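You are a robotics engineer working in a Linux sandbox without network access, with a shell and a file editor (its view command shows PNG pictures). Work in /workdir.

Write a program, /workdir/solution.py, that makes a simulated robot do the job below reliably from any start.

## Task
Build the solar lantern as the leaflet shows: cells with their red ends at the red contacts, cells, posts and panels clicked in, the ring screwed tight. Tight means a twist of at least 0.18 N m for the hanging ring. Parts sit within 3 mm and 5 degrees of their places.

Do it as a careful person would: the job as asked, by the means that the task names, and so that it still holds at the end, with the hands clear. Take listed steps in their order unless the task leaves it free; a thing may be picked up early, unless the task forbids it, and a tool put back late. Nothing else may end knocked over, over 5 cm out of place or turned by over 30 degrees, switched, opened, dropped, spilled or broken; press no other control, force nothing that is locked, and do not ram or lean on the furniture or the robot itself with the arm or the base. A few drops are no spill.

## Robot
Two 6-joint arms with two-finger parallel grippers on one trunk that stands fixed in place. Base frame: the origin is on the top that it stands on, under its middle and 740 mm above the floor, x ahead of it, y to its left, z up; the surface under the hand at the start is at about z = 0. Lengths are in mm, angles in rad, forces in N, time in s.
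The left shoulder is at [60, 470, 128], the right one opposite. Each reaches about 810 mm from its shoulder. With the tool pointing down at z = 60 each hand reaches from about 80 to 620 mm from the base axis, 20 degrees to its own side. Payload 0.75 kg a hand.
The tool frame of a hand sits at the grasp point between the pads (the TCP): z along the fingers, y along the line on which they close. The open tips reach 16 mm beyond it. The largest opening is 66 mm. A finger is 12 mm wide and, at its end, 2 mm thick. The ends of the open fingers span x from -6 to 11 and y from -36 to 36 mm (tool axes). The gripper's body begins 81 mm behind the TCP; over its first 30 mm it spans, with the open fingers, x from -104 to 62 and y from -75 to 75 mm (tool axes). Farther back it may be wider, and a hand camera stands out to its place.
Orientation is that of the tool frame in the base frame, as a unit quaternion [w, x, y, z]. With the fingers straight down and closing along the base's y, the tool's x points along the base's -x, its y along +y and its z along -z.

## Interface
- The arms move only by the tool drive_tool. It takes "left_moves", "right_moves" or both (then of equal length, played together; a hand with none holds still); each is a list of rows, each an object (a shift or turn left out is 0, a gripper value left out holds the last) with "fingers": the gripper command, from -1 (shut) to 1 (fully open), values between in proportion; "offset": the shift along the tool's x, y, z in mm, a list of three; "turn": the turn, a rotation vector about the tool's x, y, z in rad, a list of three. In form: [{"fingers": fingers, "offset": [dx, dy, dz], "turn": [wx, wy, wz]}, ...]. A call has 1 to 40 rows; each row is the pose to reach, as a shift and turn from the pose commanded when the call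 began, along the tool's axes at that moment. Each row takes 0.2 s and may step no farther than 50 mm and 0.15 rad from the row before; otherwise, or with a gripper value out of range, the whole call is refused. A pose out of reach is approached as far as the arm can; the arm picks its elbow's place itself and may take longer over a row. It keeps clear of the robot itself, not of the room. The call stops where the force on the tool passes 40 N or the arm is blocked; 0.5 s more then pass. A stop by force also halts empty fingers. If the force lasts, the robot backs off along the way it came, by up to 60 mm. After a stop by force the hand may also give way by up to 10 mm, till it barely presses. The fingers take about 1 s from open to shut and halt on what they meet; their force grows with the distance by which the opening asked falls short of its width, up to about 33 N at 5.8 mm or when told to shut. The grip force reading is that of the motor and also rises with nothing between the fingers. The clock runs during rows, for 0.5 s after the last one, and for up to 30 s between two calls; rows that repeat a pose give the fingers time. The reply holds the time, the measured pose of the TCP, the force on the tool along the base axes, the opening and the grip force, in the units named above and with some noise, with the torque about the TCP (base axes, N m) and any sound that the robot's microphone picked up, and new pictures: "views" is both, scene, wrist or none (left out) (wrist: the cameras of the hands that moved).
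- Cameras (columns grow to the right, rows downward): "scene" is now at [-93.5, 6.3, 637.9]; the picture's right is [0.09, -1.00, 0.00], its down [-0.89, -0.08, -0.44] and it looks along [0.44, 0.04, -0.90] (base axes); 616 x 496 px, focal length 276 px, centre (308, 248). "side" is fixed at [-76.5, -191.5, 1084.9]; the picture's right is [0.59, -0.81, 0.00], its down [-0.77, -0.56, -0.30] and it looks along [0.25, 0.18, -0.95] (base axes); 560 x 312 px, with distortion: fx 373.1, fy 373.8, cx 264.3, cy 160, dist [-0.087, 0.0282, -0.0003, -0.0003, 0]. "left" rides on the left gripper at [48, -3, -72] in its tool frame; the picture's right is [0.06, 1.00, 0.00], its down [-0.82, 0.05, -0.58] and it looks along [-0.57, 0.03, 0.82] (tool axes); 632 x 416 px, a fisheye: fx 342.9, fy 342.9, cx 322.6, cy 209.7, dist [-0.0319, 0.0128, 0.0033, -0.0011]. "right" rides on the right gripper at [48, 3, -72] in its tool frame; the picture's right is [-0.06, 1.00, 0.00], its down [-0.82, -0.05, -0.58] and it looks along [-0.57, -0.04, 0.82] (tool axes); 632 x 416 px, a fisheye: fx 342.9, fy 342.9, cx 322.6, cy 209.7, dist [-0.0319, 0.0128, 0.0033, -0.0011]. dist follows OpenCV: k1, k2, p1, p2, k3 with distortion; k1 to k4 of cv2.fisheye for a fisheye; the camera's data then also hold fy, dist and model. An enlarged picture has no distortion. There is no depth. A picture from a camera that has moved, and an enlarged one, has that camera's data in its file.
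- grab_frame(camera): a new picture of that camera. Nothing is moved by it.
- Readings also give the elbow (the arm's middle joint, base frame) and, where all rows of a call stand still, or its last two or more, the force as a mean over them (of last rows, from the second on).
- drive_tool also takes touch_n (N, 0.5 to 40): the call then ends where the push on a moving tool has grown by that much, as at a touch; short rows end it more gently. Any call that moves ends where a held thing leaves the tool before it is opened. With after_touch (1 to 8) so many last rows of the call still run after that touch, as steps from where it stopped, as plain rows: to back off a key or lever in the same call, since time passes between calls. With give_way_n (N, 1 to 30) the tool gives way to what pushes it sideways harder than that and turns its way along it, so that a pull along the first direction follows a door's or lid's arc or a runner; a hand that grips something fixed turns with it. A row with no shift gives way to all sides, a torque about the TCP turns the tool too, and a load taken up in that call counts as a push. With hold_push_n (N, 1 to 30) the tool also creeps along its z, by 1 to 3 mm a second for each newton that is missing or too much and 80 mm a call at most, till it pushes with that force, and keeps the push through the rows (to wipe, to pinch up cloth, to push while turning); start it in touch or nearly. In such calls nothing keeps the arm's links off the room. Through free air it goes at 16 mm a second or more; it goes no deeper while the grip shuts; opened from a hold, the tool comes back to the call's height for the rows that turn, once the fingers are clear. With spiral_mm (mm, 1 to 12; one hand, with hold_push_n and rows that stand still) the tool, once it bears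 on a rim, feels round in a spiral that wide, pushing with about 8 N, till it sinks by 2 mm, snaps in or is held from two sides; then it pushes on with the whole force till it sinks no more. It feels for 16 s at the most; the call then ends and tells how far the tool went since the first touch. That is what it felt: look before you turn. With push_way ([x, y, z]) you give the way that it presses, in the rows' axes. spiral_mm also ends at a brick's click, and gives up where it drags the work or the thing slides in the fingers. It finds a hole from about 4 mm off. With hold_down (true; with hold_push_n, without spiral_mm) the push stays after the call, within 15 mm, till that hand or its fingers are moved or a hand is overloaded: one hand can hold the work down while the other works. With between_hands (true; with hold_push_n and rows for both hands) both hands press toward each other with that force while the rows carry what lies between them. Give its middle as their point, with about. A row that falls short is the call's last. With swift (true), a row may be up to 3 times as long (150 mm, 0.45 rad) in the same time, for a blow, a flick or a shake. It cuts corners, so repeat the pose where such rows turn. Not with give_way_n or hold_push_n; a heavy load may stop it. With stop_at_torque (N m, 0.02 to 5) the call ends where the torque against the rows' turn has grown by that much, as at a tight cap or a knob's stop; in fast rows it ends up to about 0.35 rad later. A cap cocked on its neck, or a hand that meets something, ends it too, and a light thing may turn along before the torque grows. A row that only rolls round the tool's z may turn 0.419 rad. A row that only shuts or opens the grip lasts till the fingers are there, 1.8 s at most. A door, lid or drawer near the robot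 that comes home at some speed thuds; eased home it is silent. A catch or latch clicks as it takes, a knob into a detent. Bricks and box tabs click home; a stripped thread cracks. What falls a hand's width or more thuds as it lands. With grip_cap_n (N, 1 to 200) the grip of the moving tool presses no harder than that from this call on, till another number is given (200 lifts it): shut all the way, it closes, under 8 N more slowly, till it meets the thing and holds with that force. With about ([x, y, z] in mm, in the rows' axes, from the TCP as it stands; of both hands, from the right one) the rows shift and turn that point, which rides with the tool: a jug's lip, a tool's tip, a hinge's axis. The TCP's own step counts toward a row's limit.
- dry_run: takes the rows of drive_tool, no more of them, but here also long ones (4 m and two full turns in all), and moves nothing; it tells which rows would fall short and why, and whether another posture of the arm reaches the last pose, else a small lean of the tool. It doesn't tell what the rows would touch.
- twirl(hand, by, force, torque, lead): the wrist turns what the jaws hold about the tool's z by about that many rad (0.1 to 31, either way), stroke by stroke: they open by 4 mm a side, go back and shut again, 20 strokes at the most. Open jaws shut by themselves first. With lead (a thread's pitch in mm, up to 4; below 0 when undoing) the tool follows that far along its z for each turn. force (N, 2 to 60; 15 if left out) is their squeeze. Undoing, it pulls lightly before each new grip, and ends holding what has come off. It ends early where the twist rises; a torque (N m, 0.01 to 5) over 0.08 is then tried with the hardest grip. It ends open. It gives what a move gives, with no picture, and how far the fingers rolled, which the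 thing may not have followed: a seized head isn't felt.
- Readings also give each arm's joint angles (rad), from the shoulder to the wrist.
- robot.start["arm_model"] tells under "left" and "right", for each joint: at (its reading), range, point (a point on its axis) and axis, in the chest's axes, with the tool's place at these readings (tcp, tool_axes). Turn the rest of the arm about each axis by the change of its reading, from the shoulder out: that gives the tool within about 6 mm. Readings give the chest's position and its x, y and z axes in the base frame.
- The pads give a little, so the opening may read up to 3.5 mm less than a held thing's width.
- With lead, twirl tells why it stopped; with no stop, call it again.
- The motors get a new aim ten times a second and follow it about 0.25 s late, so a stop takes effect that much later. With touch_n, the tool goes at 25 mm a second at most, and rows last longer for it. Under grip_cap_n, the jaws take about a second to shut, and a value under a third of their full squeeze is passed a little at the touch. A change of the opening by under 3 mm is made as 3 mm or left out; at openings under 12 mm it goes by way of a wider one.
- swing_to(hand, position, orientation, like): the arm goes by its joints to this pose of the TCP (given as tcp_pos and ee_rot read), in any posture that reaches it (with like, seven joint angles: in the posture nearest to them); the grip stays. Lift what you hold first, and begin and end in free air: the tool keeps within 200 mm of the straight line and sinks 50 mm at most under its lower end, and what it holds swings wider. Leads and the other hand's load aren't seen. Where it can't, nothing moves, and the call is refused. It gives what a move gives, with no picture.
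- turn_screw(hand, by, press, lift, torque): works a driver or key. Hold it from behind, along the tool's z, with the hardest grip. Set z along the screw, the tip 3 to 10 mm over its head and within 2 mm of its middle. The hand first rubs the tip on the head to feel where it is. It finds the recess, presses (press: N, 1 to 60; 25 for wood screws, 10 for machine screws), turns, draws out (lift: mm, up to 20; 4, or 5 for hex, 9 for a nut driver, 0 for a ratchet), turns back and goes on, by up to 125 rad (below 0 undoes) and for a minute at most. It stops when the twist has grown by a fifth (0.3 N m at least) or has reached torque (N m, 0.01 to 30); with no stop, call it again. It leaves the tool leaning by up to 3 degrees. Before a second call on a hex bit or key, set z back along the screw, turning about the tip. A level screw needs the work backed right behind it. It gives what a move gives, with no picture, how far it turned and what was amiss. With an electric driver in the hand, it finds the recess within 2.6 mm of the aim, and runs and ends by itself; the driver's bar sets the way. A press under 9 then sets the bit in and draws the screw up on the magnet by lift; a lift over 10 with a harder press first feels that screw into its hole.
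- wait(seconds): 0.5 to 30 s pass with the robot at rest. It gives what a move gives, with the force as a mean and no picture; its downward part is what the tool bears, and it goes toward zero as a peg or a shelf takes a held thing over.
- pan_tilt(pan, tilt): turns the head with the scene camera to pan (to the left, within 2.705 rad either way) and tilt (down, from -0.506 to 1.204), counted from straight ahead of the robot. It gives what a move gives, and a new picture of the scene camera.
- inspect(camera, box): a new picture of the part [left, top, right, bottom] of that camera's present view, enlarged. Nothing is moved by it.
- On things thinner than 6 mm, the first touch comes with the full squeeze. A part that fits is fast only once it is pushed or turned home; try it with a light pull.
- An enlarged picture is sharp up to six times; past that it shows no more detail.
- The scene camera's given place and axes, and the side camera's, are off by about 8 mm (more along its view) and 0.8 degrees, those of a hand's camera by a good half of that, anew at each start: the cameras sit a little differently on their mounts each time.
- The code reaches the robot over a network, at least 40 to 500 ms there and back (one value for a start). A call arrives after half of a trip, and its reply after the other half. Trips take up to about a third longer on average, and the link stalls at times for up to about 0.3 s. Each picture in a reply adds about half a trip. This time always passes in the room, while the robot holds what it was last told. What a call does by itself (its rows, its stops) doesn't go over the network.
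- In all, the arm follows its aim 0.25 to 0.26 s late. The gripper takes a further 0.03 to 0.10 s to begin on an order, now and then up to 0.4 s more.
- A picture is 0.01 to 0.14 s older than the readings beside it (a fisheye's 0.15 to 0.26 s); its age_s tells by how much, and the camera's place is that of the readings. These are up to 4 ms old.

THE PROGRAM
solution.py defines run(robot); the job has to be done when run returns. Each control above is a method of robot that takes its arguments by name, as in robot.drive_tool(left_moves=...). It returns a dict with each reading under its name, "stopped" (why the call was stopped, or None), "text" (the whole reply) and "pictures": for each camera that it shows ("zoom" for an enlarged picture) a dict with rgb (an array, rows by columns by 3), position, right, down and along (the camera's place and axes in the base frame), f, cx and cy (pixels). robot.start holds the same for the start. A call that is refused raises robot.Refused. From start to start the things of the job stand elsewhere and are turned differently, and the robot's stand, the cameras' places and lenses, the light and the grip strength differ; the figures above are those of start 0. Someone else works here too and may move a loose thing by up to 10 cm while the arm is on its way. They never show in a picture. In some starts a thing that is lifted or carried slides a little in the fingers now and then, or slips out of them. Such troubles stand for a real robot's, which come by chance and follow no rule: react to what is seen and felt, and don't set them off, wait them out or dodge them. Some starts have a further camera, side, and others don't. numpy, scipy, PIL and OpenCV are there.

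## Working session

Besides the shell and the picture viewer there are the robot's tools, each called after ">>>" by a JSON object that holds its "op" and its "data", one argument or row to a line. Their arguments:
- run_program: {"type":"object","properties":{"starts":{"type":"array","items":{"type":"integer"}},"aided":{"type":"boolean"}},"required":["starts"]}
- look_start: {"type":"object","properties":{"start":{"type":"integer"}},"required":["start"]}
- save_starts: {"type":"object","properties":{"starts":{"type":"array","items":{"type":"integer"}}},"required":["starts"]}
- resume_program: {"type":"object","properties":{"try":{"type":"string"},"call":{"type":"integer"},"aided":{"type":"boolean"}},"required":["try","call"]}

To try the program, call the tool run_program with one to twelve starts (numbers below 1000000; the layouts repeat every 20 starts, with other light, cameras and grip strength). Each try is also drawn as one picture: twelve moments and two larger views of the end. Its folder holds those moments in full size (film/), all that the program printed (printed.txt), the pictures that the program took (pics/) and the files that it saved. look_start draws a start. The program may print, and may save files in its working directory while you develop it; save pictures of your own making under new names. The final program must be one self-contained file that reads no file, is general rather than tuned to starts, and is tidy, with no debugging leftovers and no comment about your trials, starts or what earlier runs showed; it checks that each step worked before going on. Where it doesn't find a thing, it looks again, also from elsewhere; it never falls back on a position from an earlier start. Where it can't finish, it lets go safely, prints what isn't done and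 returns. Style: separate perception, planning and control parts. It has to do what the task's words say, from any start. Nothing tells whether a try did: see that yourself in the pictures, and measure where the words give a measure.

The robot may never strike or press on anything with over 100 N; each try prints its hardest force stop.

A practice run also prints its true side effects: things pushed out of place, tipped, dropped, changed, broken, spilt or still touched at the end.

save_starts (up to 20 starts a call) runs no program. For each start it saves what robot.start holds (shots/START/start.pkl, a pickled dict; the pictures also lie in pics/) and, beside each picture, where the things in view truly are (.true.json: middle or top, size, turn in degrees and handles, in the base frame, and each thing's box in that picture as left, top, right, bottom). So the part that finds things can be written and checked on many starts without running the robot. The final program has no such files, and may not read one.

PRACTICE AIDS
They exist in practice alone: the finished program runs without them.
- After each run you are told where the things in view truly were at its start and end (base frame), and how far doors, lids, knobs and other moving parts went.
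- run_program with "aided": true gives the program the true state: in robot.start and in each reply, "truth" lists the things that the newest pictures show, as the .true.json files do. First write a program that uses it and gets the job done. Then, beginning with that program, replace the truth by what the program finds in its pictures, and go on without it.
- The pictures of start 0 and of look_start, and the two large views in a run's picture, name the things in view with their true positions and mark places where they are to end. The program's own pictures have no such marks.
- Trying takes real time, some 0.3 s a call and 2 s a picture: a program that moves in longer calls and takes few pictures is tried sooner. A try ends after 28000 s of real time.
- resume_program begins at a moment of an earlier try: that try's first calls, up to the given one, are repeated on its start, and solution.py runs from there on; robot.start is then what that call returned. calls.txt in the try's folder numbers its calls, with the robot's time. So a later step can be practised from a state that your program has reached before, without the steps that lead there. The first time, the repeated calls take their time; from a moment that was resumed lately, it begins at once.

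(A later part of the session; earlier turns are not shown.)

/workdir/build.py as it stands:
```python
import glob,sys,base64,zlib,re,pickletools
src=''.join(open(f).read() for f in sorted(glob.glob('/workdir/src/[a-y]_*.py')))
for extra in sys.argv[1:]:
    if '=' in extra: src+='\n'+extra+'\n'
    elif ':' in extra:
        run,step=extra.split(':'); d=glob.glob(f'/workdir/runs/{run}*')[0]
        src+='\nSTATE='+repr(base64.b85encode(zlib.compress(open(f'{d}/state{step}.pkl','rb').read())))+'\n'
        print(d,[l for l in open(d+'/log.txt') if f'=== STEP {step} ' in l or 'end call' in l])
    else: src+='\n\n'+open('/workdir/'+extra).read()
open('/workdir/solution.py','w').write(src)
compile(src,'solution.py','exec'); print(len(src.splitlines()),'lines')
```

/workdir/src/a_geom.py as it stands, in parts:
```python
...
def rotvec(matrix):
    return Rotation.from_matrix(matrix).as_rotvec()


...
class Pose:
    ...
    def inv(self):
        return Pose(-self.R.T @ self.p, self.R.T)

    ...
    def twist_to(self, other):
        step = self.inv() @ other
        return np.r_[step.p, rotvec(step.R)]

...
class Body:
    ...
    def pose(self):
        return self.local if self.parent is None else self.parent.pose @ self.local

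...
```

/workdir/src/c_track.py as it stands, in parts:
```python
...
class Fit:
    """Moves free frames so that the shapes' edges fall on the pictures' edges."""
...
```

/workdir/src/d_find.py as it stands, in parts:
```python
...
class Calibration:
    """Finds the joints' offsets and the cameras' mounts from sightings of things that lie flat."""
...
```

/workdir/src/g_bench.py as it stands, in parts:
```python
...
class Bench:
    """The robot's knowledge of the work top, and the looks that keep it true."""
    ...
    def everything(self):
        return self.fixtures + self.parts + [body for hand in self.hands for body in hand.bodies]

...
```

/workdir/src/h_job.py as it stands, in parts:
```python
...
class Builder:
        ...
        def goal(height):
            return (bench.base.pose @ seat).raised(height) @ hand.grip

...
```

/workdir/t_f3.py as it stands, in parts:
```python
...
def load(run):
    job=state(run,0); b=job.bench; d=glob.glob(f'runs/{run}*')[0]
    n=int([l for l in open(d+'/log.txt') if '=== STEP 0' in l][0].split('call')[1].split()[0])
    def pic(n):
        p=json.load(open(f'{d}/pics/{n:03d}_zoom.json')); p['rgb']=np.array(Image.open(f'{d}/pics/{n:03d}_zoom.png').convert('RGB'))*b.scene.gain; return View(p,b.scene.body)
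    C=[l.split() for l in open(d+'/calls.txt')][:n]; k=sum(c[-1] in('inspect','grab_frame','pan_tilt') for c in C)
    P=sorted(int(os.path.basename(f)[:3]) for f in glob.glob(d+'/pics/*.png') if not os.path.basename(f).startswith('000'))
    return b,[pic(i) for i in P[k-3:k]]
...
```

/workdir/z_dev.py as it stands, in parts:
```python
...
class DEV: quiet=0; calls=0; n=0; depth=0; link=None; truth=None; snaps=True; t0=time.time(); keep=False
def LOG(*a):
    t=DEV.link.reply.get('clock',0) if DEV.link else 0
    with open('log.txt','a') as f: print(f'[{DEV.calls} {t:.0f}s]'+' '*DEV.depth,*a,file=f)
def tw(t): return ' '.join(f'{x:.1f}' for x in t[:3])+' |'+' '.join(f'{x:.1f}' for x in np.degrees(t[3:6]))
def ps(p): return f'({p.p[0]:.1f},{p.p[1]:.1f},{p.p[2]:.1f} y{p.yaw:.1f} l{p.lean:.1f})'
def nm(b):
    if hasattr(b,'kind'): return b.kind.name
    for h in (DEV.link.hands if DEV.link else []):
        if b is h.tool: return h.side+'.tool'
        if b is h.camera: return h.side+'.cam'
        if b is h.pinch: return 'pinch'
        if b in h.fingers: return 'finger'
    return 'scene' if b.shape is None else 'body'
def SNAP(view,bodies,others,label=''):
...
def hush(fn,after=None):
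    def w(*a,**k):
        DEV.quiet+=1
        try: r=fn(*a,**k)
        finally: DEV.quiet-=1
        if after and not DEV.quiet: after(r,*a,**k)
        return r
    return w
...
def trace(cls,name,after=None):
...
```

```bash
cd /workdir && cat src/c_track.py src/d_find.py
```

```text
# ---------------------------------------------------------------- perception: fitting shapes to pictures

OPPONENT = np.array([[1 / 3, 1 / 3, 1 / 3], [1.3, -1.3, 0], [-0.65, -0.65, 1.3]]).T
SLIDE = 26


def tone(rgb):
    """Log brightness and two log colour ratios."""
    return np.log(np.maximum(rgb, 0) + 25.0) @ OPPONENT


class View:
    """A picture and the frame of the camera that took it."""

    def __init__(self, picture, camera):
        self.camera = camera
        self.rgb = np.asarray(picture["rgb"], np.float32)
        self.height, self.width = self.rgb.shape[:2]
        self.f = float(picture["f"])
        self.centre = np.array([picture["cx"], picture["cy"]]) - 0.5
        self.dist = np.array(picture["dist"]) if picture.get("model") == "fisheye" else None
        self.smooth = cv2.GaussianBlur(self.rgb, (0, 0), 0.7)
        self.halved, self.gradients = None, {}

    def coarser(self, level):
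        """The same view at 1 / 2 ** level of its size."""
        if level == 0:
            return self
        if self.halved is None:
            half = self.halved = copy.copy(self)
            half.smooth = cv2.pyrDown(self.smooth)
            half.height, half.width = half.smooth.shape[:2]
            half.f, half.centre, half.gradients = self.f / 2, self.centre / 2, {}
        return self.halved.coarser(level - 1)

    def slopes(self, scale):
        """The gradients of the three tones in the picture shrunk by scale, with a blank border."""
        if scale not in self.gradients:
            small = cv2.resize(self.smooth, None, fx=1 / scale, fy=1 / scale, interpolation=cv2.INTER_AREA)
            tones = cv2.GaussianBlur(tone(small).astype(np.float32), (0, 0), 0.8)
            slopes = np.dstack([cv2.Sobel(tones, cv2.CV_32F, *order) / 3 for order in ((1, 0), (0, 1))])
            self.gradients[scale] = np.pad(slopes, ((SLIDE, SLIDE + 2), (SLIDE, SLIDE + 2), (0, 0)))
        return self.gradients[scale]

    def project(self, points):
        return self.project_local(self.camera.pose.inv()(np.atleast_2d(points)))

    def project_local(self, points):
        if self.dist is None:
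            return points[:, :2] / np.maximum(points[:, 2:], 1.0) * self.f + self.centre
        off_axis = np.hypot(points[:, 0], points[:, 1]) + 1e-9
        angle = np.arctan2(off_axis, points[:, 2])
        bent = angle * np.polyval(np.r_[self.dist[::-1], 1], np.minimum(angle, 1.4) ** 2)
        return points[:, :2] * (bent / off_axis * self.f)[:, None] + self.centre

    def rays(self, pixels):
        xy = (np.atleast_2d(pixels) - self.centre) / self.f
        if self.dist is None:
            return unit(np.c_[xy, np.ones(len(xy))]) @ self.camera.pose.R.T
        bent = np.hypot(xy[:, 0], xy[:, 1]) + 1e-9
        angle = bent
        for _ in range(6):
            angle = bent / np.polyval(np.r_[self.dist[::-1], 1], angle ** 2)
        return np.c_[xy * (np.sin(angle) / bent)[:, None], np.cos(angle)] @ self.camera.pose.R.T

    def on_level(self, pixels, z):
        """Where the rays through these pixels meet the level z."""
        rays, eye = self.rays(pixels), self.camera.pose.p
        return eye + rays * ((z - eye[2]) / rays[:, 2:])

    def inside(self, pixels, margin=0):
        return ((pixels >= margin) & (pixels < [self.width - 1 - margin, self.height - 1 - margin])).all(-1)

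    def colours(self, pixels):
        grid = np.asarray(pixels, np.float32).reshape(len(pixels), -1, 2)
        return cv2.remap(self.smooth, grid, None, cv2.INTER_LINEAR, borderMode=cv2.BORDER_REPLICATE)


def cast(bodies, eye, rays):
    """What each ray meets first: its distance, expected tone, the tone's spread and the body."""
    on_table = -rays[:, 2:] * (600 + eye[2]) > eye[2]
    paint = np.where(on_table, PAINTS["table"], PAINTS["room"]).astype(float)
    depth, upward, met = np.full(len(rays), np.inf), np.ones(len(rays)), np.full(len(rays), -1)
    for index, body in enumerate(bodies):
        pose = body.pose
        reach, normal, solid = body.shape.cast(pose.inv()(eye), rays @ pose.R)
        first = reach < depth
        if first.any():
            depth[first], met[first] = reach[first], index
            upward[first] = normal[first] @ pose.R[2]
            paint[first] = np.array([PAINTS[s.paint] for s in body.shape.solids])[solid[first]]
    shade = 0.66 + 0.34 * np.maximum(upward, -0.3)
    return depth, tone(paint[:, :3] * shade[:, None]), paint[:, 3], met


class Outline:
    """Points on the edges of one body that a view should show, with the contrast expected there."""

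    def __init__(self, view, body, others, spacing=5.0):
        self.view, self.body = view, body
        shape, pose, eye = body.shape, body.pose, view.camera.pose.p
        facing = shape.normals @ pose.inv()(eye) > shape.offsets
        one, two = facing[shape.edges[:, 2]], facing[shape.edges[:, 3]]
        edges = shape.edges[np.where(shape.edges[:, 4], one != two, one | two)]
        corners = view.project(pose(shape.vertices))
        lengths = np.minimum(np.linalg.norm(corners[edges[:, 0]] - corners[edges[:, 1]], axis=1), 900)
        ends = np.cumsum(np.r_[0, lengths])
        marks = np.arange(spacing / 2, ends[-1], spacing)
        index = np.searchsorted(ends, marks, side="right") - 1
        self.ends, self.share = edges[index, :2], ((marks - ends[index]) / lengths[index])[:, None]
        start, finish = shape.vertices[self.ends[:, 0]], shape.vertices[self.ends[:, 1]]
        self.points = start + (finish - start) * self.share
        self.pixels = view.project(pose(self.points))
        along = unit(view.project(pose(self.points + 0.1 * unit(finish - start))) - self.pixels)
        self.normals = along[:, ::-1] * [1, -1]
        self.keep(view.inside(self.pixels, 4) & (view.camera.pose.inv()(pose(self.points))[:, 2] > 10))

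        bodies = [body] + [b for b in others if b is not body]
        sight = pose(self.points) - eye
        self.depth = np.linalg.norm(sight, axis=1)
        self.keep(cast(bodies, eye, unit(sight))[0] > self.depth - 0.7)
        sides = [cast(bodies, eye, view.rays(self.pixels + self.normals * step)) for step in (-1.2, 1.2)]
        self.tones = np.stack([side[1] for side in sides], 1)
        self.spread = np.stack([side[2] for side in sides], 1)
        self.contrast = self.tones[:, 1] - self.tones[:, 0]
        clear = np.linalg.norm(self.contrast, axis=1) > 0.09
        clear |= (self.spread.max(1) > 1.5) & (sides[0][3] != sides[1][3])
        for depth, _, _, met in sides:
            clear &= (met == 0) | (depth > self.depth - 4)
        self.keep(clear)

    def __len__(self):
        return len(self.points)

    def keep(self, mask):
        for name, value in list(vars(self).items()):
            if isinstance(value, np.ndarray):
                setattr(self, name, value[mask])

    def search(self, reach):
        """Find the likeliest edges of the picture across each point, up to reach pixels away."""
        steps = np.arange(-reach - 3, reach + 4)
        line = self.pixels[:, None] + self.normals[:, None] * steps[:, None]
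        along = (self.normals[:, ::-1] * [1, -1])[:, None]
        profile = sum(self.view.colours(line + along * shift) for shift in (-1.5, 0, 1.5)) / 3
        steep = np.linalg.norm((profile[:, 2:] - profile[:, :-2]) @ OPPONENT, axis=2)
        left, middle, right = steep[:, 1:-3], steep[:, 2:-2], steep[:, 3:-1]
        offsets = steps[3:-3] + 0.5 * (right - left) / np.maximum(2 * middle - left - right, 1e-3)
        tones = tone(profile)
        before, after = tones[:, 1:-5], tones[:, 5:-1]
        change = after - before
        size = np.linalg.norm(change, axis=2)
        wanted = np.linalg.norm(self.contrast, axis=1)[:, None]
        agree = (change * unit(self.contrast)[:, None]).sum(2) / (size + 1e-9)
        unsure = (self.spread.max(1) > 1.5)[:, None] & (wanted < 0.45)
        agree = np.where(unsure, np.maximum(np.abs(agree), 0.7), agree)
        worth = np.clip((agree - 0.3) / 0.55, 0, 1) * np.clip(size / (0.05 + 0.25 * wanted), 0, 1) ** 2
        for side, seen in enumerate((before, after)):
            miss = (seen - self.tones[:, side, None]) / (self.spread[:, side, None, None] * [0.55, 0.65, 0.6])
            worth = worth / (1 + (miss ** 2).sum(2) ** 2 / 4)
        worth *= (middle > left) & (middle >= right) & (middle > 2.5) & self.view.inside(line[:, 3:-3], 2)
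        best = np.argsort(-worth, axis=1)[:, :4]
        self.worth = np.take_along_axis(worth, best, 1)
        self.offsets = np.take_along_axis(offsets, best, 1)

    def match(self, sigma):
        """How far each point lies from its edge, and how much that counts."""
        moved = ((self.view.project(self.body.pose(self.points)) - self.pixels) * self.normals).sum(1)
        miss = self.offsets - moved[:, None]
        weight = self.worth * np.exp(-0.5 * (miss / sigma) ** 2)
        total = weight.sum(1)
        return (weight * miss).sum(1) / (total + 1e-12), total / (total + 0.15)

    def jacobian(self, nodes, normals=None):
        """Pixels across the edge for each twist of each free frame."""
        normals = self.normals if normals is None else normals
        world = self.body.pose(self.points)
        here = self.view.project(world)
        slope = np.stack([((self.view.project(world + 0.05 * axis) - here) * normals).sum(1) / 0.05
                          for axis in np.eye(3)], 1)
        carriers, holders = self.body.chain(), self.view.camera.chain()
        J = np.zeros((len(world), 6 * len(nodes)))
        for i, node in enumerate(nodes):
            sign = (node in carriers) - (node in holders)
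            if sign:
                pose = node.pose
                J[:, 6 * i:6 * i + 6] = sign * np.c_[slope @ pose.R, np.cross(world - pose.p, slope) @ pose.R]
        return J

    def noise(self):
        """Pixel error of one point, widened since neighbours err together."""
        return 2.5 * np.hypot(0.4, 0.1 * self.view.f / self.depth)

    def trust(self):
        """Bold edges count more than faint creases."""
        return np.clip(np.linalg.norm(self.contrast, axis=1) / 0.5, 0.3, 1.3)

    def support(self):
        """The share of the points that lie on a fitting edge."""
        if not len(self):
            return 0.0
        tolerance = np.hypot(1.0, 0.3 * self.view.f / self.depth)[:, None]
        return float(np.average(self.match(tolerance)[1] > 0.5, weights=self.trust()))


def spread(xy=0.0, z=0.0, lean=0.0, yaw=0.0):
    """Standard deviations (mm, degrees) of a frame along and about its own axes."""
    return np.r_[np.ones(2) * xy, z, np.radians(np.r_[np.ones(2) * lean, yaw])] + 1e-5


class Fit:
    """Moves free frames so that the shapes' edges fall on the pictures' edges."""

    def __init__(self, free, others):
        self.nodes = list(free)
        self.others = others
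        self.priors = [node.local for node in self.nodes]
        self.stiffness = 1 / np.concatenate([free[node] for node in self.nodes]) ** 2
        self.outlines = []
        self.covariance = np.diag(1 / self.stiffness)

    def state(self):
        return [node.local for node in self.nodes]

    def restore(self, state):
        for node, local in zip(self.nodes, state):
            node.local = local

    def drift(self):
        return np.concatenate([prior.twist_to(node.local) for prior, node in zip(self.priors, self.nodes)])

    def step(self, rows):
        H, g = np.diag(self.stiffness), -self.stiffness * self.drift()
        for J, miss, weight in rows:
            H += J.T @ (J * weight[:, None])
            g += J.T @ (miss * weight)
        self.covariance = np.linalg.inv(H)
        for node, twist in zip(self.nodes, (self.covariance @ g).reshape(-1, 6)):
            node.local = node.local.nudged(twist)

    def trace(self, sights, spacing):
        outlines = [Outline(view, body, self.others, spacing) for view, bodies in sights for body in bodies]
        return [outline for outline in outlines if len(outline)]

    def refine(self, sights, play=1.0, finest=True):
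        """sights pairs each view with the bodies to fit in it; play is how far off they may be, in mm."""
        passes = [play / 2 ** i for i in range(8) if i == 0 or play / 2 ** i > 0.45]
        for error in passes[:None if finest else 3]:
            self.outlines, reaches = [], []
            for view, bodies in sights:
                for body in bodies:
                    pixels = error * view.f / np.linalg.norm(body.centre - view.camera.pose.p)
                    level = int(np.clip(np.ceil(np.log2(pixels / 6)), 0, 3))
                    for outline in self.trace([(view.coarser(level), [body])], 3.0 if level else 4.5):
                        reaches.append(int(np.clip(1.5 * pixels / 2 ** level + 1, 3, 14)))
                        outline.search(reaches[-1])
                        self.outlines.append(outline)
            jacobians = [outline.jacobian(self.nodes) for outline in self.outlines]
            for share in np.linspace(1, 0, 7):
                rows = []
                for outline, J, reach in zip(self.outlines, jacobians, reaches):
                    sigma = 0.9 * (reach / 1.8) ** share
                    miss, weight = outline.match(sigma)
                    rows.append((J, miss, weight * outline.trust() / (outline.noise() ** 2 + sigma ** 2)))
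                self.step(rows)
        return self

    def support(self, *bodies):
        """Share and number of the traced points, of all bodies or of those named, that the pictures bear out."""
        chosen = [o for o in self.outlines if o.body in bodies or not bodies]
        found = sum(o.support() * len(o) for o in chosen)
        return found / max(1, sum(map(len, chosen))), found

    def shifts(self, view, bodies, reach, count):
        """Slide the bodies' outline over the picture: its best shifts and their scores."""
        scale = max(1.0, reach / SLIDE)
        outlines = self.trace([(view, bodies)], 2.5 * scale + 2)
        if sum(map(len, outlines)) < 8:
            return outlines, []
        r = int(reach / scale + 1e-6)
        slopes = view.slopes(scale)[SLIDE - r:, SLIDE - r:]
        score = np.zeros((2 * r + 1, 2 * r + 1), np.float32)
        for o in outlines:
            wanted = np.linalg.norm(o.contrast, axis=1)
            filters = (o.normals[:, :, None] * unit(o.contrast)[:, None]).reshape(-1, 6).astype(np.float32)
            for (u, v), mix, size in zip(np.round((o.pixels + 0.5) / scale - 0.5).astype(int), filters, wanted):
                window = slopes[v:v + 2 * r + 1, u:u + 2 * r + 1]
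                score += np.clip(window @ mix / (0.04 + 0.35 * size), -0.2, 1) * min(1.0, 0.3 + size)
        score /= sum(map(len, outlines)) + 10
        rows, columns = np.nonzero(score == cv2.dilate(score, np.ones((5, 5), np.uint8)))
        best = np.argsort(-score[rows, columns])[:count]
        return outlines, [(score[rows[i], columns[i]], (np.array([columns[i], rows[i]]) - r) * scale) for i in best]

    def follow(self, outlines, shift):
        """Move the free frames so that the outlines shift by so many pixels."""
        count = sum(map(len, outlines))
        for _ in range(3):
            rows = []
            for o in outlines:
                miss = o.pixels + shift - o.view.project(o.body.pose(o.points))
                for axis in range(2):
                    J = o.jacobian(self.nodes, np.tile(np.eye(2)[axis], (len(o), 1)))
                    rows.append((J, miss[:, axis], np.full(len(o), 1.0 / count)))
            self.step(rows)

    def acquire(self, view, bodies, reach, variants=(), tries=3, play=5.0):
        """Search widely. Each variant is a frame and a twist to try on it first."""
        start, found = self.state(), []
        for node, twist in [(self.nodes[0], np.zeros(6))] + list(variants):
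            self.restore(start)
            node.local = node.local.nudged(twist)
            outlines, peaks = self.shifts(view, bodies, reach, 2)
            found += [(score, shift, outlines, self.state()) for score, shift in peaks]
        best, priors = (-1, start), self.priors
        for _, shift, outlines, state in sorted(found, key=lambda entry: -entry[0])[:tries]:
            self.restore(state)
            self.priors = state
            self.follow(outlines, shift)
            self.priors = priors
            self.refine([(view, bodies)], play, finest=False)
            share, count = self.support()
            merit = share * np.sqrt(count) * np.exp(-0.01 * (self.stiffness * self.drift() ** 2).sum())
            if merit > best[0]:
                best = merit, self.state()
        self.restore(best[1])
        return self.refine([(view, bodies)])


# ---------------------------------------------------------------- perception: cameras and their calibration

TABLE_GREY = np.array([135.0, 140.0, 142.0])


def camera_pose(picture):
    return Pose(picture["position"], from_axes(picture["right"], picture["down"], picture["along"]))


class Camera:
    """One of the robot's cameras, with its colours balanced on the bare table."""

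    def __init__(self, link, name, body):
        self.link, self.name, self.body = link, name, body
        self.whole = View(link.robot.start["pictures"][name], body)
        self.gain = np.ones(3)

    def balance(self, around, others):
        view = self.view()
        points = np.array(around) * [1, 1, 0] + np.vstack([circle(r, 0) for r in (80, 95, 110)])
        pixels = view.project(points)
        bare = view.inside(pixels, 3) & (cast(others, self.body.pose.p, view.rays(pixels))[3] < 0)
        if bare.sum() > 10:
            self.gain = self.gain * TABLE_GREY / np.median(view.colours(pixels[bare])[:, 0], axis=0)

    def view(self, points=None, margin=12):
        """A new picture, enlarged to the given points if that shows them better."""
        box = None
        if points is not None:
            size = np.array([self.whole.width, self.whole.height])
            pixels = np.clip(self.whole.project(points), 0, size)
            middle, half = (pixels.min(0) + pixels.max(0)) / 2, np.maximum(np.ptp(pixels, axis=0) / 2 + margin, 40)
            box = np.r_[np.maximum(middle - half, 0), np.minimum(middle + half, size)].astype(int)
        if box is None or max(box[2:] - box[:2]) > 440:
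            picture = self.link.call("grab_frame", camera=self.name)["pictures"][self.name]
        else:
            picture = self.link.call("inspect", camera=self.name, box=box.tolist())["pictures"]["zoom"]
        return View(dict(picture, rgb=picture["rgb"] * self.gain), self.body)


def corners_of(bodies):
    return np.vstack([body.pose(body.shape.vertices) for body in bodies])


@dataclass
class Sighting:
    """A landmark's pose in a camera's frame; hand is None for the scene camera."""
    hand: object
    q: np.ndarray
    landmark: Body
    seen: Pose
    whitening: np.ndarray


class Calibration:
    """Finds the joints' offsets and the cameras' mounts from sightings of things that lie flat."""

    def __init__(self, hands, scene):
        self.hands, self.scene = hands, scene
        self.given = [hand.mount for hand in hands] + [scene.local]
        self.values = np.zeros(30)
        self.apply(self.values)
        self.sightings, self.tips = [], []

    def add(self, hand, view, landmark, others):
        """Fit a landmark that is closely placed already, and keep what the view says of it."""
        fit = Fit({landmark: spread(30, 30, 4, 4)}, others)
        before = fit.state()
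        fit.refine([(view, [landmark])], 0.8)
        covariance = fit.covariance + np.diag(spread(0.25, 0.35, 0.2, 0.08) ** 2)
        self.sightings.append(Sighting(hand, hand and hand.q, landmark, view.camera.pose.inv() @ landmark.pose,
                                       np.linalg.cholesky(np.linalg.inv(covariance)).T))
        fit.restore(before)

    def add_fingers(self, hand):
        """Keep where the hand's camera, as it is mounted now, sees the fingertips."""
        tips = FINGERTIP + [[0, s * WIDEST / 2, 0] for s in SIDES]
        self.tips.append((hand, tips, hand.camera.local.inv()(tips)))

    def apply(self, values):
        for hand, given, own in zip(self.hands, self.given, values[:24].reshape(2, 12)):
            hand.offsets, hand.camera.local = own[:6], given.nudged(own[6:])
            hand.update(hand.q, hand.width)
        self.scene.local = self.given[2].nudged(values[24:30])

    def solve(self):
        """Returns each sighting's miss, in standard deviations."""
        landmarks = list({s.landmark: None for s in self.sightings})
        starts = [flat(*part.pose.p[:2], part.kind.rest, part.pose.yaw) for part in landmarks]
        arm = np.r_[np.full(6, 0.04), spread(4, 5, 0.5, 0.5)]
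        scale = np.r_[arm, arm, spread(8, 14, 0.9, 0.9), np.tile([60, 60, 0.3], len(starts))]

        def misses(scaled):
            values = scaled * scale
            self.apply(values)
            for landmark, start, (x, y, yaw) in zip(landmarks, starts, values[30:].reshape(-1, 3)):
                landmark.place(start.nudged([x, y, 0, 0, 0, yaw]))
            rows = []
            for s in self.sightings:
                eye = s.hand.pose_at(s.q) @ s.hand.camera.local if s.hand else self.scene.pose
                rows.append(s.whitening @ s.landmark.pose.twist_to(eye @ s.seen))
            rows += [(hand.camera.local(seen) - tips).ravel() / 0.3 for hand, tips, seen in self.tips]
            return np.concatenate(rows + [scaled])

        result = least_squares(misses, np.r_[self.values, np.zeros(3 * len(starts))] / scale,
                               loss="soft_l1", f_scale=2.0, max_nfev=20, ftol=1e-3)
        rest = misses(result.x)
        self.values = (result.x * scale)[:30]
        return np.linalg.norm(rest[:6 * len(self.sightings)].reshape(-1, 6), axis=1) / np.sqrt(6)


# ---------------------------------------------------------------- perception: finding things


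class Part(Body):
    def __init__(self, kind, pose):
        super().__init__(kind.shape, pose)
        self.kind = kind


def likeness(tones, wanted):
    """From 0 to 1, how like the wanted tones these are."""
    chroma = 0.13 + 0.3 * np.linalg.norm(wanted[..., 1:], axis=-1)
    miss = tones - wanted
    brightness = np.where(miss[..., 0] < 0, 0.42, 0.3)     # shadows darken
    return np.exp(-0.5 * ((miss[..., 0] / brightness) ** 2 + (miss[..., 1:] ** 2).sum(-1) / chroma ** 2))


def filling(view, body, others):
    """How well the colours inside a body's outline match its paints."""
    pixels = view.project(body.pose(body.shape.vertices))
    low, high = np.maximum(pixels.min(0), 0), np.minimum(pixels.max(0), [view.width - 1, view.height - 1])
    if (high - low).min() < 3:
        return 0.0
    grid = np.stack(np.meshgrid(*np.linspace(low, high, 36).T), -1).reshape(-1, 2)
    _, wanted, spreads, met = cast([body] + [b for b in others if b is not body], view.camera.pose.p, view.rays(grid))
    if (met == 0).sum() < 10:
        return 0.0
    seen, wanted = tone(view.colours(grid[met == 0])[:, 0]), wanted[met == 0]
    even = np.abs(seen[:, 0] - wanted[:, 0] - np.median(seen[:, 0] - wanted[:, 0])) < 0.15 * spreads[met == 0]
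    return float(likeness(seen, wanted).mean() * (0.4 + 0.6 * even.mean()))


def in_workspace(points):
    return (points[..., 0] > -60) & (points[..., 0] < 620) & (np.abs(points[..., 1]) < 480)


def yaw_variants(body, angles):
    """Twists that turn a body about the vertical."""
    return [(body, np.r_[0, 0, 0, body.pose.R[2] * np.radians(a)]) for a in angles if a]


def redness(view, part, pose):
    """How red the picture is where the part's red pieces would be."""
    pieces = [solid.vertices.mean(0) for solid in part.shape.solids if solid.paint in ("red", "rust")]
    return tone(view.colours(view.project(pose(pieces)))[:, 0])[:, 1].mean()


def sweep(view, kind, rest, others):
    """Slide a kind's outline, turned every way, over each patch of a view that has its colour and no known body.

    Returns (score, pose) of the likeliest places."""
    middle = rest(kind.shape.centre * [1, 1, 0] + [0, 0, np.median(kind.shape.skin[:, 2])])
    grid = np.stack(np.meshgrid(np.arange(0, view.width, 4), np.arange(0, view.height, 4)), -1).reshape(-1, 2)
    colour = likeness(tone(view.colours(grid)[:, 0]), tone(0.85 * np.array(PAINTS[kind.key][:3])))
    grid = grid[(colour > 0.3) & in_workspace(view.on_level(grid, middle[2]))]
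    grid = grid[cast(others, view.camera.pose.p, view.rays(grid))[3] < 0]
    patches, counts = np.unique(grid // (4 * SLIDE), axis=0, return_counts=True)
    period = np.clip(kind.period if rest.lean < 1 else 180, 1, 180)
    step = np.clip(900 / np.ptp(rest(kind.shape.vertices), axis=0)[:2].max(), 6, 23)
    found = []
    for anchor in (patches[counts > 3] + 0.5) * 4 * SLIDE:
        for yaw in np.linspace(-period / 2, period / 2, int(period / step) + 1, endpoint=False):
            def lying_at(pixel):
                return Pose(view.on_level(pixel, middle[2])[0] - rot_z(yaw) @ middle, rot_z(yaw)) @ rest

            trial = Body(kind.shape, lying_at(anchor))
            for score, shift in Fit({trial: spread()}, []).shifts(view, [trial], 2 * SLIDE, 3)[1]:
                if np.abs(grid - (anchor + shift)).max(1).min() < 14:
                    found.append((score, lying_at(anchor + shift)))
    return found


def confirm(view, part, others, doubt=0.7):
    """Fit a part that lies within some millimetres of where it is placed; returns how well it matches."""
    def refined(play):
        free = {part: upright(part.pose, spread(10, doubt, 1.5, 15 if part.kind.period else 0))}
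        return Fit(free, others).refine([(view, [part])], play)

    refined(6.0)
    if part.kind.period > 180:
        part.local = max([part.local, part.local @ flat(0, 0, 0, 180)], key=lambda pose: redness(view, part, pose))
    return refined(2.0).support()[0] * np.sqrt(filling(view, part, others))


def upright(pose, deviations):
    """Deviations along and about the room's axes, as they apply in a frame that lies at this pose."""
    return np.sqrt(deviations.reshape(2, 3) ** 2 @ pose.R ** 2).ravel()


def facing(views, body):
    """The view that shows a body nearest to its middle."""
    return min(views, key=lambda view: np.linalg.norm(view.project(body.centre) - [view.width / 2, view.height / 2]))


def overlap(a, b):
    return min(one.shape.clearance(one.pose.inv()(two.pose(two.shape.skin))).min() for one, two in ((a, b), (b, a))) < 2


def find_parts(views, kinds, others, doubt=0.7):
    """Look for one part for each entry of kinds; returns those that were found."""
    found, missing = [], list(kinds)
    for _ in range(2):
        candidates, known = [], others + found
        for kind in dict.fromkeys(missing):
            places = [(score, pose, view) for view in views for score, pose in sweep(view, kind, flat(0, 0, kind.rest), known)]
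            tried = []
            for _, pose, view in sorted(places, key=lambda entry: -entry[0]):
                part = Part(kind, pose)
                if (len(tried) < 4 + 2 * missing.count(kind) and view.inside(view.project(corners_of([part]))).mean() > 0.7
                        and all(np.linalg.norm(part.centre - other.centre) > (20 if match > 0.55 else 4) for match, other in tried)):
                    tried.append((confirm(view, part, known, doubt), part))
            candidates += tried
        for match, part in sorted(candidates, key=lambda entry: -entry[0]):
            if match > 0.42 and part.kind in missing and not any(overlap(part, other) for other in found):
                missing.remove(part.kind)
                found.append(part)
    return found
```

```bash
cd /workdir && ls old old/src_024; grep -n "trace(" old/*.py old/src_024/* runs/024*/solution.py runs/025*/solution.py 2>/dev/null | grep -v "self.trace\|def trace" | head -20; ls runs | tail -8; ls runs/025*
```

```text
old:
b_kit_param.py
src_024

old/src_024:
a_geom.py
b_kit.py
c_track.py
d_find.py
e_kin.py
f_arm.py
g_bench.py
h_job.py
runs/024_start0/solution.py:1987:trace(Arm,'travel',lambda s,r,room,goal:_miss(s,goal))
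runs/024_start0/solution.py:1988:trace(Arm,'slide',lambda s,r,goal,*a,**k:_miss(s,goal))
runs/024_start0/solution.py:1989:trace(Arm,'trim',lambda s,r,goal,point:f'point miss {s.hand.tool.pose(point)-goal(point)} '+_st(s))
runs/024_start0/solution.py:1990:for n in('press','relax','dip','roll'): trace(Arm,n,lambda s,r,*a,**k:_st(s))
runs/024_start0/solution.py:1992:    if not n.startswith('_'): trace(Builder,n)
runs/024_start10/solution.py:1987:trace(Arm,'travel',lambda s,r,room,goal:_miss(s,goal))
runs/024_start10/solution.py:1988:trace(Arm,'slide',lambda s,r,goal,*a,**k:_miss(s,goal))
runs/024_start10/solution.py:1989:trace(Arm,'trim',lambda s,r,goal,point:f'point miss {s.hand.tool.pose(point)-goal(point)} '+_st(s))
runs/024_start10/solution.py:1990:for n in('press','relax','dip','roll'): trace(Arm,n,lambda s,r,*a,**k:_st(s))
runs/024_start10/solution.py:1992:    if not n.startswith('_'): trace(Builder,n)
runs/024_start12/solution.py:1987:trace(Arm,'travel',lambda s,r,room,goal:_miss(s,goal))
runs/024_start12/solution.py:1988:trace(Arm,'slide',lambda s,r,goal,*a,**k:_miss(s,goal))
runs/024_start12/solution.py:1989:trace(Arm,'trim',lambda s,r,goal,point:f'point miss {s.hand.tool.pose(point)-goal(point)} '+_st(s))
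runs/024_start12/solution.py:1990:for n in('press','relax','dip','roll'): trace(Arm,n,lambda s,r,*a,**k:_st(s))
runs/024_start12/solution.py:1992:    if not n.startswith('_'): trace(Builder,n)
runs/024_start17/solution.py:1987:trace(Arm,'travel',lambda s,r,room,goal:_miss(s,goal))
runs/024_start17/solution.py:1988:trace(Arm,'slide',lambda s,r,goal,*a,**k:_miss(s,goal))
runs/024_start17/solution.py:1989:trace(Arm,'trim',lambda s,r,goal,point:f'point miss {s.hand.tool.pose(point)-goal(point)} '+_st(s))
runs/024_start17/solution.py:1990:for n in('press','relax','dip','roll'): trace(Arm,n,lambda s,r,*a,**k:_st(s))
runs/024_start17/solution.py:1992:    if not n.startswith('_'): trace(Builder,n)
021_start6
022_start6
023_start6
024_start0
024_start10
024_start12
024_start17
025_start6
calls.txt
film
film.png
printed.txt
solution.py
```

```bash
cd /workdir && sed -n '1975,2030p' runs/024_start0/solution.py | cut -c1-260
```

```text
    T=DEV.truth or []; T=T['things'] if isinstance(T,dict) else T; out=[]
    for p in parts:
        c=[x for x in T if p.kind.name.split()[-1].lower() in x['name'].lower()]
        if c:
            x=min(c,key=lambda x:np.linalg.norm(p.centre-x['centre'])); out.append(f"{nm(p)} {p.centre-x['centre']} y{wrap(p.pose.yaw-x['yaw'],p.kind.period or 1):.1f}")
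    LOG('truth:','; '.join(out))


def _st(s):
    h=s.hand; r=s.link.reply; x=f"F{np.array(r[h.side+'_force'])} w{h.width:.1f}"
    return x+(f' load{ps(DEV.bench.base.pose.inv()@h.load.pose)}' if h.load and DEV.bench.base and DEV.bench.base is not h.load and abs(h.load.pose.p[1])<140 else '')
def _miss(s,goal): return 'miss '+str(s.hand.tool.pose.p-goal.p)+str(np.degrees(rotvec(s.hand.tool.pose.R@goal.R.T)))+' '+_st(s)
trace(Arm,'travel',lambda s,r,room,goal:_miss(s,goal))
trace(Arm,'slide',lambda s,r,goal,*a,**k:_miss(s,goal))
trace(Arm,'trim',lambda s,r,goal,point:f'point miss {s.hand.tool.pose(point)-goal(point)} '+_st(s))
for n in('press','relax','dip','roll'): trace(Arm,n,lambda s,r,*a,**k:_st(s))
for n in vars(Builder):
    if not n.startswith('_'): trace(Builder,n)
_solve=Calibration.solve
def solve(s):
    r=_solve(s); DEV.cal=r; return r
Calibration.solve=solve
_send=Arm.send
def send(s,aims):
    q0,a0=s.hand.q,s.aim; r=_send(s,aims); R=s.link.reply
    with open('joints.pkl','ab') as f: pickle.dump(dict(call=DEV.calls,side=s.hand.side,q0=q0,a0=a0,aims=np.array(aims),q=s.hand.q,way=s.way,bias=s.bias,sag=s.chain.weight(s.hand.q)/STIFFNESS,F=R[s.hand.side+'_force'],T=R[s.hand.side+'_torque'],raw=R[s.hand.si
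    return r
Arm.send=send
def TT(*names):
    T=DEV.truth or []; T=T['things'] if isinstance(T,dict) else T; B=[x for x in T if 'base' in x['name']]
    if not B: return
    B=flat(*B[0]['centre'][:2],0,B[0]['yaw']); f=lambda x:B.inv()(x['centre'])[:2]
    LOG('TRUE base',ps(B),'; '.join(f"{x['name']} {f(x).round(0)} z{x['foot_top_z'][0]} y{wrap(x['yaw']-B.yaw):.0f} t{x['tilt']}" for x in T if names[0] in x['name'] and np.abs(f(x)).max()<60))
STATE=None; STOP=18
def run(robot):
    if STATE: 
        job,DEV.calls=LOAD(zlib.decompress(base64.b85decode(STATE)),robot); DEV.bench=job.bench; DEV.link=job.bench.link
    else:
        DEV.bench=Bench(robot); job=Builder(DEV.bench); job.bench.prepare(); LOG('cal',DEV.cal); TRUTH(job.bench.parts)
    try:
        while job.done<STOP:
            LOG('=== STEP',job.done,'call',DEV.calls,'real',round(time.time()-DEV.t0)); SAVE(f'state{job.done}.pkl',(job,DEV.calls))
            job.install(*STEPS[job.done]); job.done+=1; LOG('clicks',job.bench.link.clicks); TT(STEPS[job.done-1][0].name.split()[-1].lower(),'base')
        SAVE(f'state{job.done}.pkl',(job,DEV.calls))
    except Setback as e: print('step',job.done,e)
    LOG('end call',DEV.calls,'real',round(time.time()-DEV.t0))
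```

```bash
cd /workdir && cat >> z_dev.py <<'EOF'
def _st(s):
    h=s.hand; r=s.link.reply; x=f"F{np.array(r[h.side+'_force'])} w{h.width:.1f}"
    return x+(f' load{ps(DEV.bench.base.pose.inv()@h.load.pose)}' if h.load and DEV.bench.base and DEV.bench.base is not h.load and abs(h.load.pose.p[1])<140 else '')
def _miss(s,goal): return 'miss '+str(s.hand.tool.pose.p-goal.p)+str(np.degrees(rotvec(s.hand.tool.pose.R@goal.R.T)))+' '+_st(s)
trace(Arm,'travel',lambda s,r,room,goal:_miss(s,goal))
trace(Arm,'slide',lambda s,r,goal,*a,**k:_miss(s,goal))
trace(Arm,'trim',lambda s,r,goal,point:f'point miss {s.hand.tool.pose(point)-goal(point)} '+_st(s))
for n in('press','relax','dip','roll'): trace(Arm,n,lambda s,r,*a,**k:_st(s))
for n in list(vars(Builder)):
    if not n.startswith('_') and n not in ('build','rise','tight','clicks_due','draw_out','stand_lantern'): trace(Builder,n)
for n in ('locate','check_grip','check_seat','find_lantern','survey','search'): trace(Bench,n)
_solve=Calibration.solve
def solve(s):
    r=_solve(s); DEV.cal=r; return r
Calibration.solve=solve
confirm=hush(confirm,lambda r,v,p,*a,**k:LOG('confirm',nm(p),f'{r:.2f}'))
_track=Bench.track; _support=Fit.support
def support(s,*a):
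    r=_support(s,*a); DEV.sups.append(r); return r
DEV.sups=[]; Fit.support=support
def track(s,view,bodies,frame,*a,**k):
    before=frame.local; DEV.sups=[]; DEV.quiet+=1
    try: r=_track(s,view,bodies,frame,*a,**k)
    finally: DEV.quiet-=1
    c,w=DEV.sups[0],DEV.sups[-1]
    LOG('track',nm(bodies[0]),[SNAP(view,bodies,s.everything(),'track')],f'close {c[0]:.2f}/{c[1]:.0f} wide {w[0]:.2f}/{w[1]:.0f}','WIDE' if r==w[0] and r!=c[0] else '',tw(before.twist_to(frame.local)))
    return r
Bench.track=track
EOF
python3 build.py z_dev.py x_job.py && (timeout 550 python3 t_plan.py 0,205,25 10,204,26 & timeout 550 python3 t_plan.py 6,205,25 13,205,25; wait)
```

```text
2308 lines
0 (205,25,1 y-71) cel1.9 cel0.9 del1.7 LEr1.0 mir1.2 pol1.0 pol1.0 pol1.6 pol1.5 wil1.5 wil1.4 nal0.7 nal1.4 ror1.1 ser1.2 NONE-rin sol1.8 sor1.5 12s
10 (204,26,1 y-53) cel1.0 cel0.9 del1.7 LEr1.0 mir1.2 pol1.1 pol1.0 pol1.6 pol1.5 wil1.5 wil1.4 nal0.7 nal1.3 ror1.1 ser1.2 ril1.1 sol1.8 sor1.4 13s
6 (205,25,1 y-81) cel1.9 cel0.9 del1.7 LEr1.1 mir1.2 pol1.0 pol1.1 pol1.5 pol1.6 wil1.4 wil1.5 nal0.7 nal1.3 ror1.1 ser1.2 rir0.7 sol1.7 sor1.5 14s
13 (205,25,1 y-106) cel1.8 cel1.1 del1.6 LEr1.0 mir1.1 pol0.9 pol1.2 pol1.4 pol1.6 wil1.3 wil1.5 nal0.8 nal1.3 ror1.1 ser1.2 ril1.1 sol1.6 sor1.4 14s
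```

>>> {"op": "run_program", "data": {
  "starts": [0,10,12,17],
  "aided": true
}}

```text
start 0: the program ran to its end; ended at 2715 s after 1715 calls; force stops 0; side effects: none; picture: runs/026_start0/film.png
truly, at the start (base frame, mm): lantern base middle [192.0, -27.0, 80.0], turned -71.0 degrees; lantern deck middle [105.0, -210.0, 22.0], turned -90.0 degrees; led column middle [255.0, -330.0, 36.0], turned -90.0 degrees; mirror cone middle [195.0, -330.0, 15.0], turned -90.0 degrees; wide frosted pane middle [213.0, 332.0, 50.0], turned -89.0 degrees; narrow frosted pane middle [214.0, 222.0, 50.0], turned -89.0 degrees; wide frosted pane middle [273.0, 333.0, 50.0], turned -89.0 degrees; narrow frosted pane middle [274.0, 223.0, 50.0], turned -89.0 degrees; lantern roof middle [230.0, -210.0, 20.0], turned -90.0 degrees; red seal middle [130.0, -330.0, 12.0], turned -90.0 degrees; lantern cell middle [52.0, 330.0, 20.0], turned -89.0 degrees; lantern cell middle [53.0, 220.0, 20.0], turned -89.0 degrees; corner post middle [131.0, 351.0, 55.0], turned -89.0 degrees; corner post middle [132.0, 301.0, 55.0], turned -89.0 degrees; corner post middle [133.0, 251.0, 55.0], turned -89.0 degrees; corner post middle [133.0, 201.0, 55.0], turned -89.0 degrees
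truly, at the end (base frame, mm): lantern base middle [194.0, 21.0, 80.0], turned -75.0 degrees; lantern deck middle [195.0, 21.0, 38.0], turned -75.0 degrees; led column middle [195.0, 21.0, 80.0], turned 61.0 degrees; mirror cone middle [195.0, 21.0, 115.0], turned 77.0 degrees; wide frosted pane middle [230.0, 30.0, 81.0], turned -75.0 degrees; narrow frosted pane middle [207.0, -23.0, 81.0], turned -165.0 degrees; wide frosted pane middle [161.0, 12.0, 81.0], turned -76.0 degrees; narrow frosted pane middle [184.0, 65.0, 81.0], turned -165.0 degrees; lantern roof middle [195.0, 21.0, 130.0], turned -74.0 degrees; red seal middle [196.0, 21.0, 146.0], turned -50.0 degrees; lantern cell middle [175.0, 15.0, 15.0], turned -75.0 degrees; lantern cell middle [216.0, 26.0, 15.0], turned -75.0 degrees; corner post middle [149.0, 56.0, 78.0], turned -76.0 degrees; corner post middle [218.0, 74.0, 77.0], turned -75.0 degrees; corner post middle [172.0, -33.0, 78.0], turned -75.0 degrees; corner post middle [242.0, -14.0, 78.0], turned -75.0 degrees
Step 2: the lantern is not where it was seen.
Step 4: the LED column doesn't enter.
Step 4: the LED column is not in its seat.
Step 11: the wide pane doesn't enter.
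Step 15: the lantern is not where it was seen.
Step 15: the lantern is not where it was seen.
Step 15: the lantern is not where it was seen.
Step 17: the solar panel can't be fitted as it is held.
Step 17: the solar panel can't be fitted as it is held.
Step 17: the solar panel can't be fitted as it is held.
Step 17: the solar panel is not where it was seen.
Step 17: the solar panel is not where it was seen.
Step 17: the solar panel is not where it was seen.
Step 17: the solar panel is not where it was seen.
Step 17: the solar panel is not where it was seen.
done 16 unheard 0

start 10: the program ran to its end; ended at 1606 s after 1043 calls; force stops 0; side effects: none; picture: runs/026_start10/film.png
truly, at the start (base frame, mm): lantern base middle [219.0, 53.0, 80.0], turned -53.0 degrees; lantern deck middle [105.0, -210.0, 22.0], turned -90.0 degrees; led column middle [255.0, -330.0, 36.0], turned -90.0 degrees; mirror cone middle [195.0, -330.0, 15.0], turned -90.0 degrees; wide frosted pane middle [224.0, 339.0, 50.0], turned -90.0 degrees; narrow frosted pane middle [224.0, 229.0, 50.0], turned -90.0 degrees; wide frosted pane middle [284.0, 339.0, 50.0], turned -90.0 degrees; narrow frosted pane middle [284.0, 229.0, 50.0], turned -90.0 degrees; lantern roof middle [230.0, -210.0, 20.0], turned -90.0 degrees; red seal middle [130.0, -330.0, 12.0], turned -90.0 degrees; lantern cell middle [62.0, 338.0, 20.0], turned -90.0 degrees; lantern cell middle [63.0, 228.0, 20.0], turned -90.0 degrees; corner post middle [142.0, 358.0, 55.0], turned -90.0 degrees; corner post middle [142.0, 308.0, 55.0], turned -90.0 degrees; corner post middle [143.0, 258.0, 55.0], turned -90.0 degrees; corner post middle [143.0, 208.0, 55.0], turned -90.0 degrees
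truly, at the end (base frame, mm): lantern base middle [210.0, 25.0, 80.0], turned -52.0 degrees; lantern deck middle [211.0, 26.0, 38.0], turned -52.0 degrees; led column middle [211.0, 27.0, 80.0], turned 173.0 degrees; mirror cone middle [211.0, 26.0, 115.0], turned 132.0 degrees; wide frosted pane middle [183.0, 5.0, 82.0], turned -52.0 degrees; narrow frosted pane middle [182.0, 63.0, 82.0], turned -142.0 degrees; wide frosted pane middle [239.0, 48.0, 82.0], turned -52.0 degrees; narrow frosted pane middle [239.0, -10.0, 82.0], turned -142.0 degrees; lantern roof middle [230.0, -210.0, 20.0], turned -90.0 degrees; red seal middle [130.0, -330.0, 12.0], turned -90.0 degrees; lantern cell middle [194.0, 13.0, 15.0], turned -52.0 degrees; lantern cell middle [227.0, 39.0, 16.0], turned -53.0 degrees; corner post middle [154.0, 41.0, 78.0], turned -48.0 degrees; corner post middle [211.0, 85.0, 78.0], turned -52.0 degrees; corner post middle [211.0, -32.0, 78.0], turned -53.0 degrees; corner post middle [267.0, 12.0, 78.0], turned -52.0 degrees
Step 1: the lantern is not where it was seen.
Step 1: the lantern is not where it was seen.
Step 1: the lantern is not where it was seen.
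Step 2: the lantern is not where it was seen.
Step 2: the lantern is not where it was seen.
Step 2: the lantern is not where it was seen.
Step 11: the wide pane is not in its seat.
Step 11: the wide pane is not where it was seen.
Step 11: the lantern is not where it was seen.
Step 13: the narrow pane is not in its seat.
Step 13: the grip missed the narrow pane.
Step 13: the grip missed the narrow pane.
Step 13: the narrow pane is not where it was seen.
Step 13: the narrow pane is not where it was seen.
Step 13: the narrow pane is not where it was seen.
Step 13: the narrow pane is not where it was seen.
Step 13: the narrow pane is not where it was seen.
done 12 unheard 0

start 12: the program ran to its end; ended at 828 s after 429 calls; force stops 1, the hardest at 40 N; side effects: none; picture: runs/026_start12/film.png
truly, at the start (base frame, mm): lantern base middle [235.0, 43.0, 80.0], turned -105.0 degrees; lantern deck middle [105.0, -210.0, 22.0], turned -90.0 degrees; led column middle [255.0, -330.0, 36.0], turned -90.0 degrees; mirror cone middle [195.0, -330.0, 15.0], turned -90.0 degrees; wide frosted pane middle [198.0, 338.0, 50.0], turned -89.0 degrees; narrow frosted pane middle [199.0, 228.0, 50.0], turned -89.0 degrees; wide frosted pane middle [258.0, 339.0, 50.0], turned -89.0 degrees; narrow frosted pane middle [259.0, 229.0, 50.0], turned -89.0 degrees; lantern roof middle [230.0, -210.0, 20.0], turned -90.0 degrees; red seal middle [130.0, -330.0, 12.0], turned -90.0 degrees; lantern cell middle [36.0, 336.0, 20.0], turned -89.0 degrees; lantern cell middle [38.0, 226.0, 20.0], turned -89.0 degrees; corner post middle [116.0, 357.0, 55.0], turned -89.0 degrees; corner post middle [117.0, 307.0, 55.0], turned -89.0 degrees; corner post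 middle [118.0, 257.0, 55.0], turned -89.0 degrees; corner post middle [118.0, 207.0, 55.0], turned -89.0 degrees
truly, at the end (base frame, mm): lantern base middle [203.0, 27.0, 80.0], turned -104.0 degrees; lantern deck middle [93.0, -80.0, 18.0], turned -102.0 degrees; led column middle [255.0, -330.0, 36.0], turned -90.0 degrees; mirror cone middle [195.0, -330.0, 15.0], turned -90.0 degrees; wide frosted pane middle [198.0, 338.0, 50.0], turned -89.0 degrees; narrow frosted pane middle [200.0, 228.0, 50.0], turned -89.0 degrees; wide frosted pane middle [258.0, 339.0, 50.0], turned -89.0 degrees; narrow frosted pane middle [260.0, 229.0, 50.0], turned -89.0 degrees; lantern roof middle [230.0, -210.0, 20.0], turned -90.0 degrees; red seal middle [130.0, -330.0, 12.0], turned -90.0 degrees; lantern cell middle [184.0, 32.0, 16.0], turned -104.0 degrees; lantern cell middle [225.0, 22.0, 16.0], turned -104.0 degrees; corner post middle [116.0, 357.0, 55.0], turned -89.0 degrees; corner post middle [117.0, 307.0, 55.0], turned -89.0 degrees; corner post middle [118.0, 257.0, 55.0], turned -89.0 degrees; corner post middle [118.0, 207.0, 55.0], turned -89.0 degrees
Step 2: the lantern is not where it was seen.
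Step 2: the lantern is not where it was seen.
Step 2: the lantern is not where it was seen.
Step 3: the lantern is not where it was seen.
Step 3: the lantern is not where it was seen.
Step 3: the lantern is not where it was seen.
Step 3: the lantern is not where it was seen.
Step 3: the lantern is not where it was seen.
Step 3: the lantern is not where it was seen.
Step 3: the lantern is not where it was seen.
Step 3: the arm was stopped in row 11 (left hand): the force on the tool passed its limit at 40 N (the readings are from after the stop); the commanded pose is now the measured one.
done 2 unheard 0

start 17: the program ran to its end; ended at 876 s after 341 calls; force stops 0; side effects: none; picture: runs/026_start17/film.png
truly, at the start (base frame, mm): lantern base middle [205.0, -22.0, 80.0], turned -93.0 degrees; lantern deck middle [105.0, -210.0, 22.0], turned -90.0 degrees; led column middle [255.0, -330.0, 36.0], turned -90.0 degrees; mirror cone middle [195.0, -330.0, 15.0], turned -90.0 degrees; wide frosted pane middle [201.0, 339.0, 50.0], turned -86.0 degrees; narrow frosted pane middle [208.0, 229.0, 50.0], turned -86.0 degrees; wide frosted pane middle [261.0, 343.0, 50.0], turned -86.0 degrees; narrow frosted pane middle [268.0, 233.0, 50.0], turned -86.0 degrees; lantern roof middle [230.0, -210.0, 20.0], turned -90.0 degrees; red seal middle [130.0, -330.0, 12.0], turned -90.0 degrees; lantern cell middle [40.0, 328.0, 20.0], turned -86.0 degrees; lantern cell middle [47.0, 218.0, 20.0], turned -86.0 degrees; corner post middle [118.0, 353.0, 55.0], turned -86.0 degrees; corner post middle [122.0, 303.0, 55.0], turned -86.0 degrees; corner post middle [125.0, 254.0, 55.0], turned -86.0 degrees; corner post middle [129.0, 204.0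, 55.0], turned -86.0 degrees
truly, at the end (base frame, mm): lantern base middle [106.0, 98.0, 84.0], turned -88.0 degrees; lantern deck middle [105.0, -210.0, 22.0], turned -90.0 degrees; led column middle [255.0, -330.0, 36.0], turned -90.0 degrees; mirror cone middle [195.0, -330.0, 15.0], turned -90.0 degrees; wide frosted pane middle [201.0, 339.0, 50.0], turned -86.0 degrees; narrow frosted pane middle [208.0, 229.0, 50.0], turned -86.0 degrees; wide frosted pane middle [261.0, 343.0, 50.0], turned -86.0 degrees; narrow frosted pane middle [268.0, 233.0, 50.0], turned -86.0 degrees; lantern roof middle [230.0, -210.0, 20.0], turned -90.0 degrees; red seal middle [130.0, -330.0, 12.0], turned -90.0 degrees; lantern cell middle [87.0, 102.0, 19.0], turned -88.0 degrees; lantern cell middle [128.0, 104.0, 19.0], turned -88.0 degrees; corner post middle [118.0, 353.0, 55.0], turned -86.0 degrees; corner post middle [122.0, 303.0, 55.0], turned -86.0 degrees; corner post middle [125.0, 254.0, 55.0], turned -86.0 degrees; corner post middle [129.0, 204.0, 55.0], turned -86.0 degrees
Step 1: the lantern is not where it was seen.
Step 1: the lantern is not where it was seen.
Step 1: the lantern is not where it was seen.
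Step 2: the cell slipped out of the fingers.
Step 2: the lantern is not where it was seen.
Step 2: the lantern is not where it was seen.
Step 2: there is no way to take the cell to its seat.
Step 2: there is no way to take the cell to its seat.
Step 2: there is no way to take the cell to its seat.
Step 2: there is no way to take the cell to its seat.
Step 2: there is no way to take the cell to its seat.
done 1 unheard 0
```

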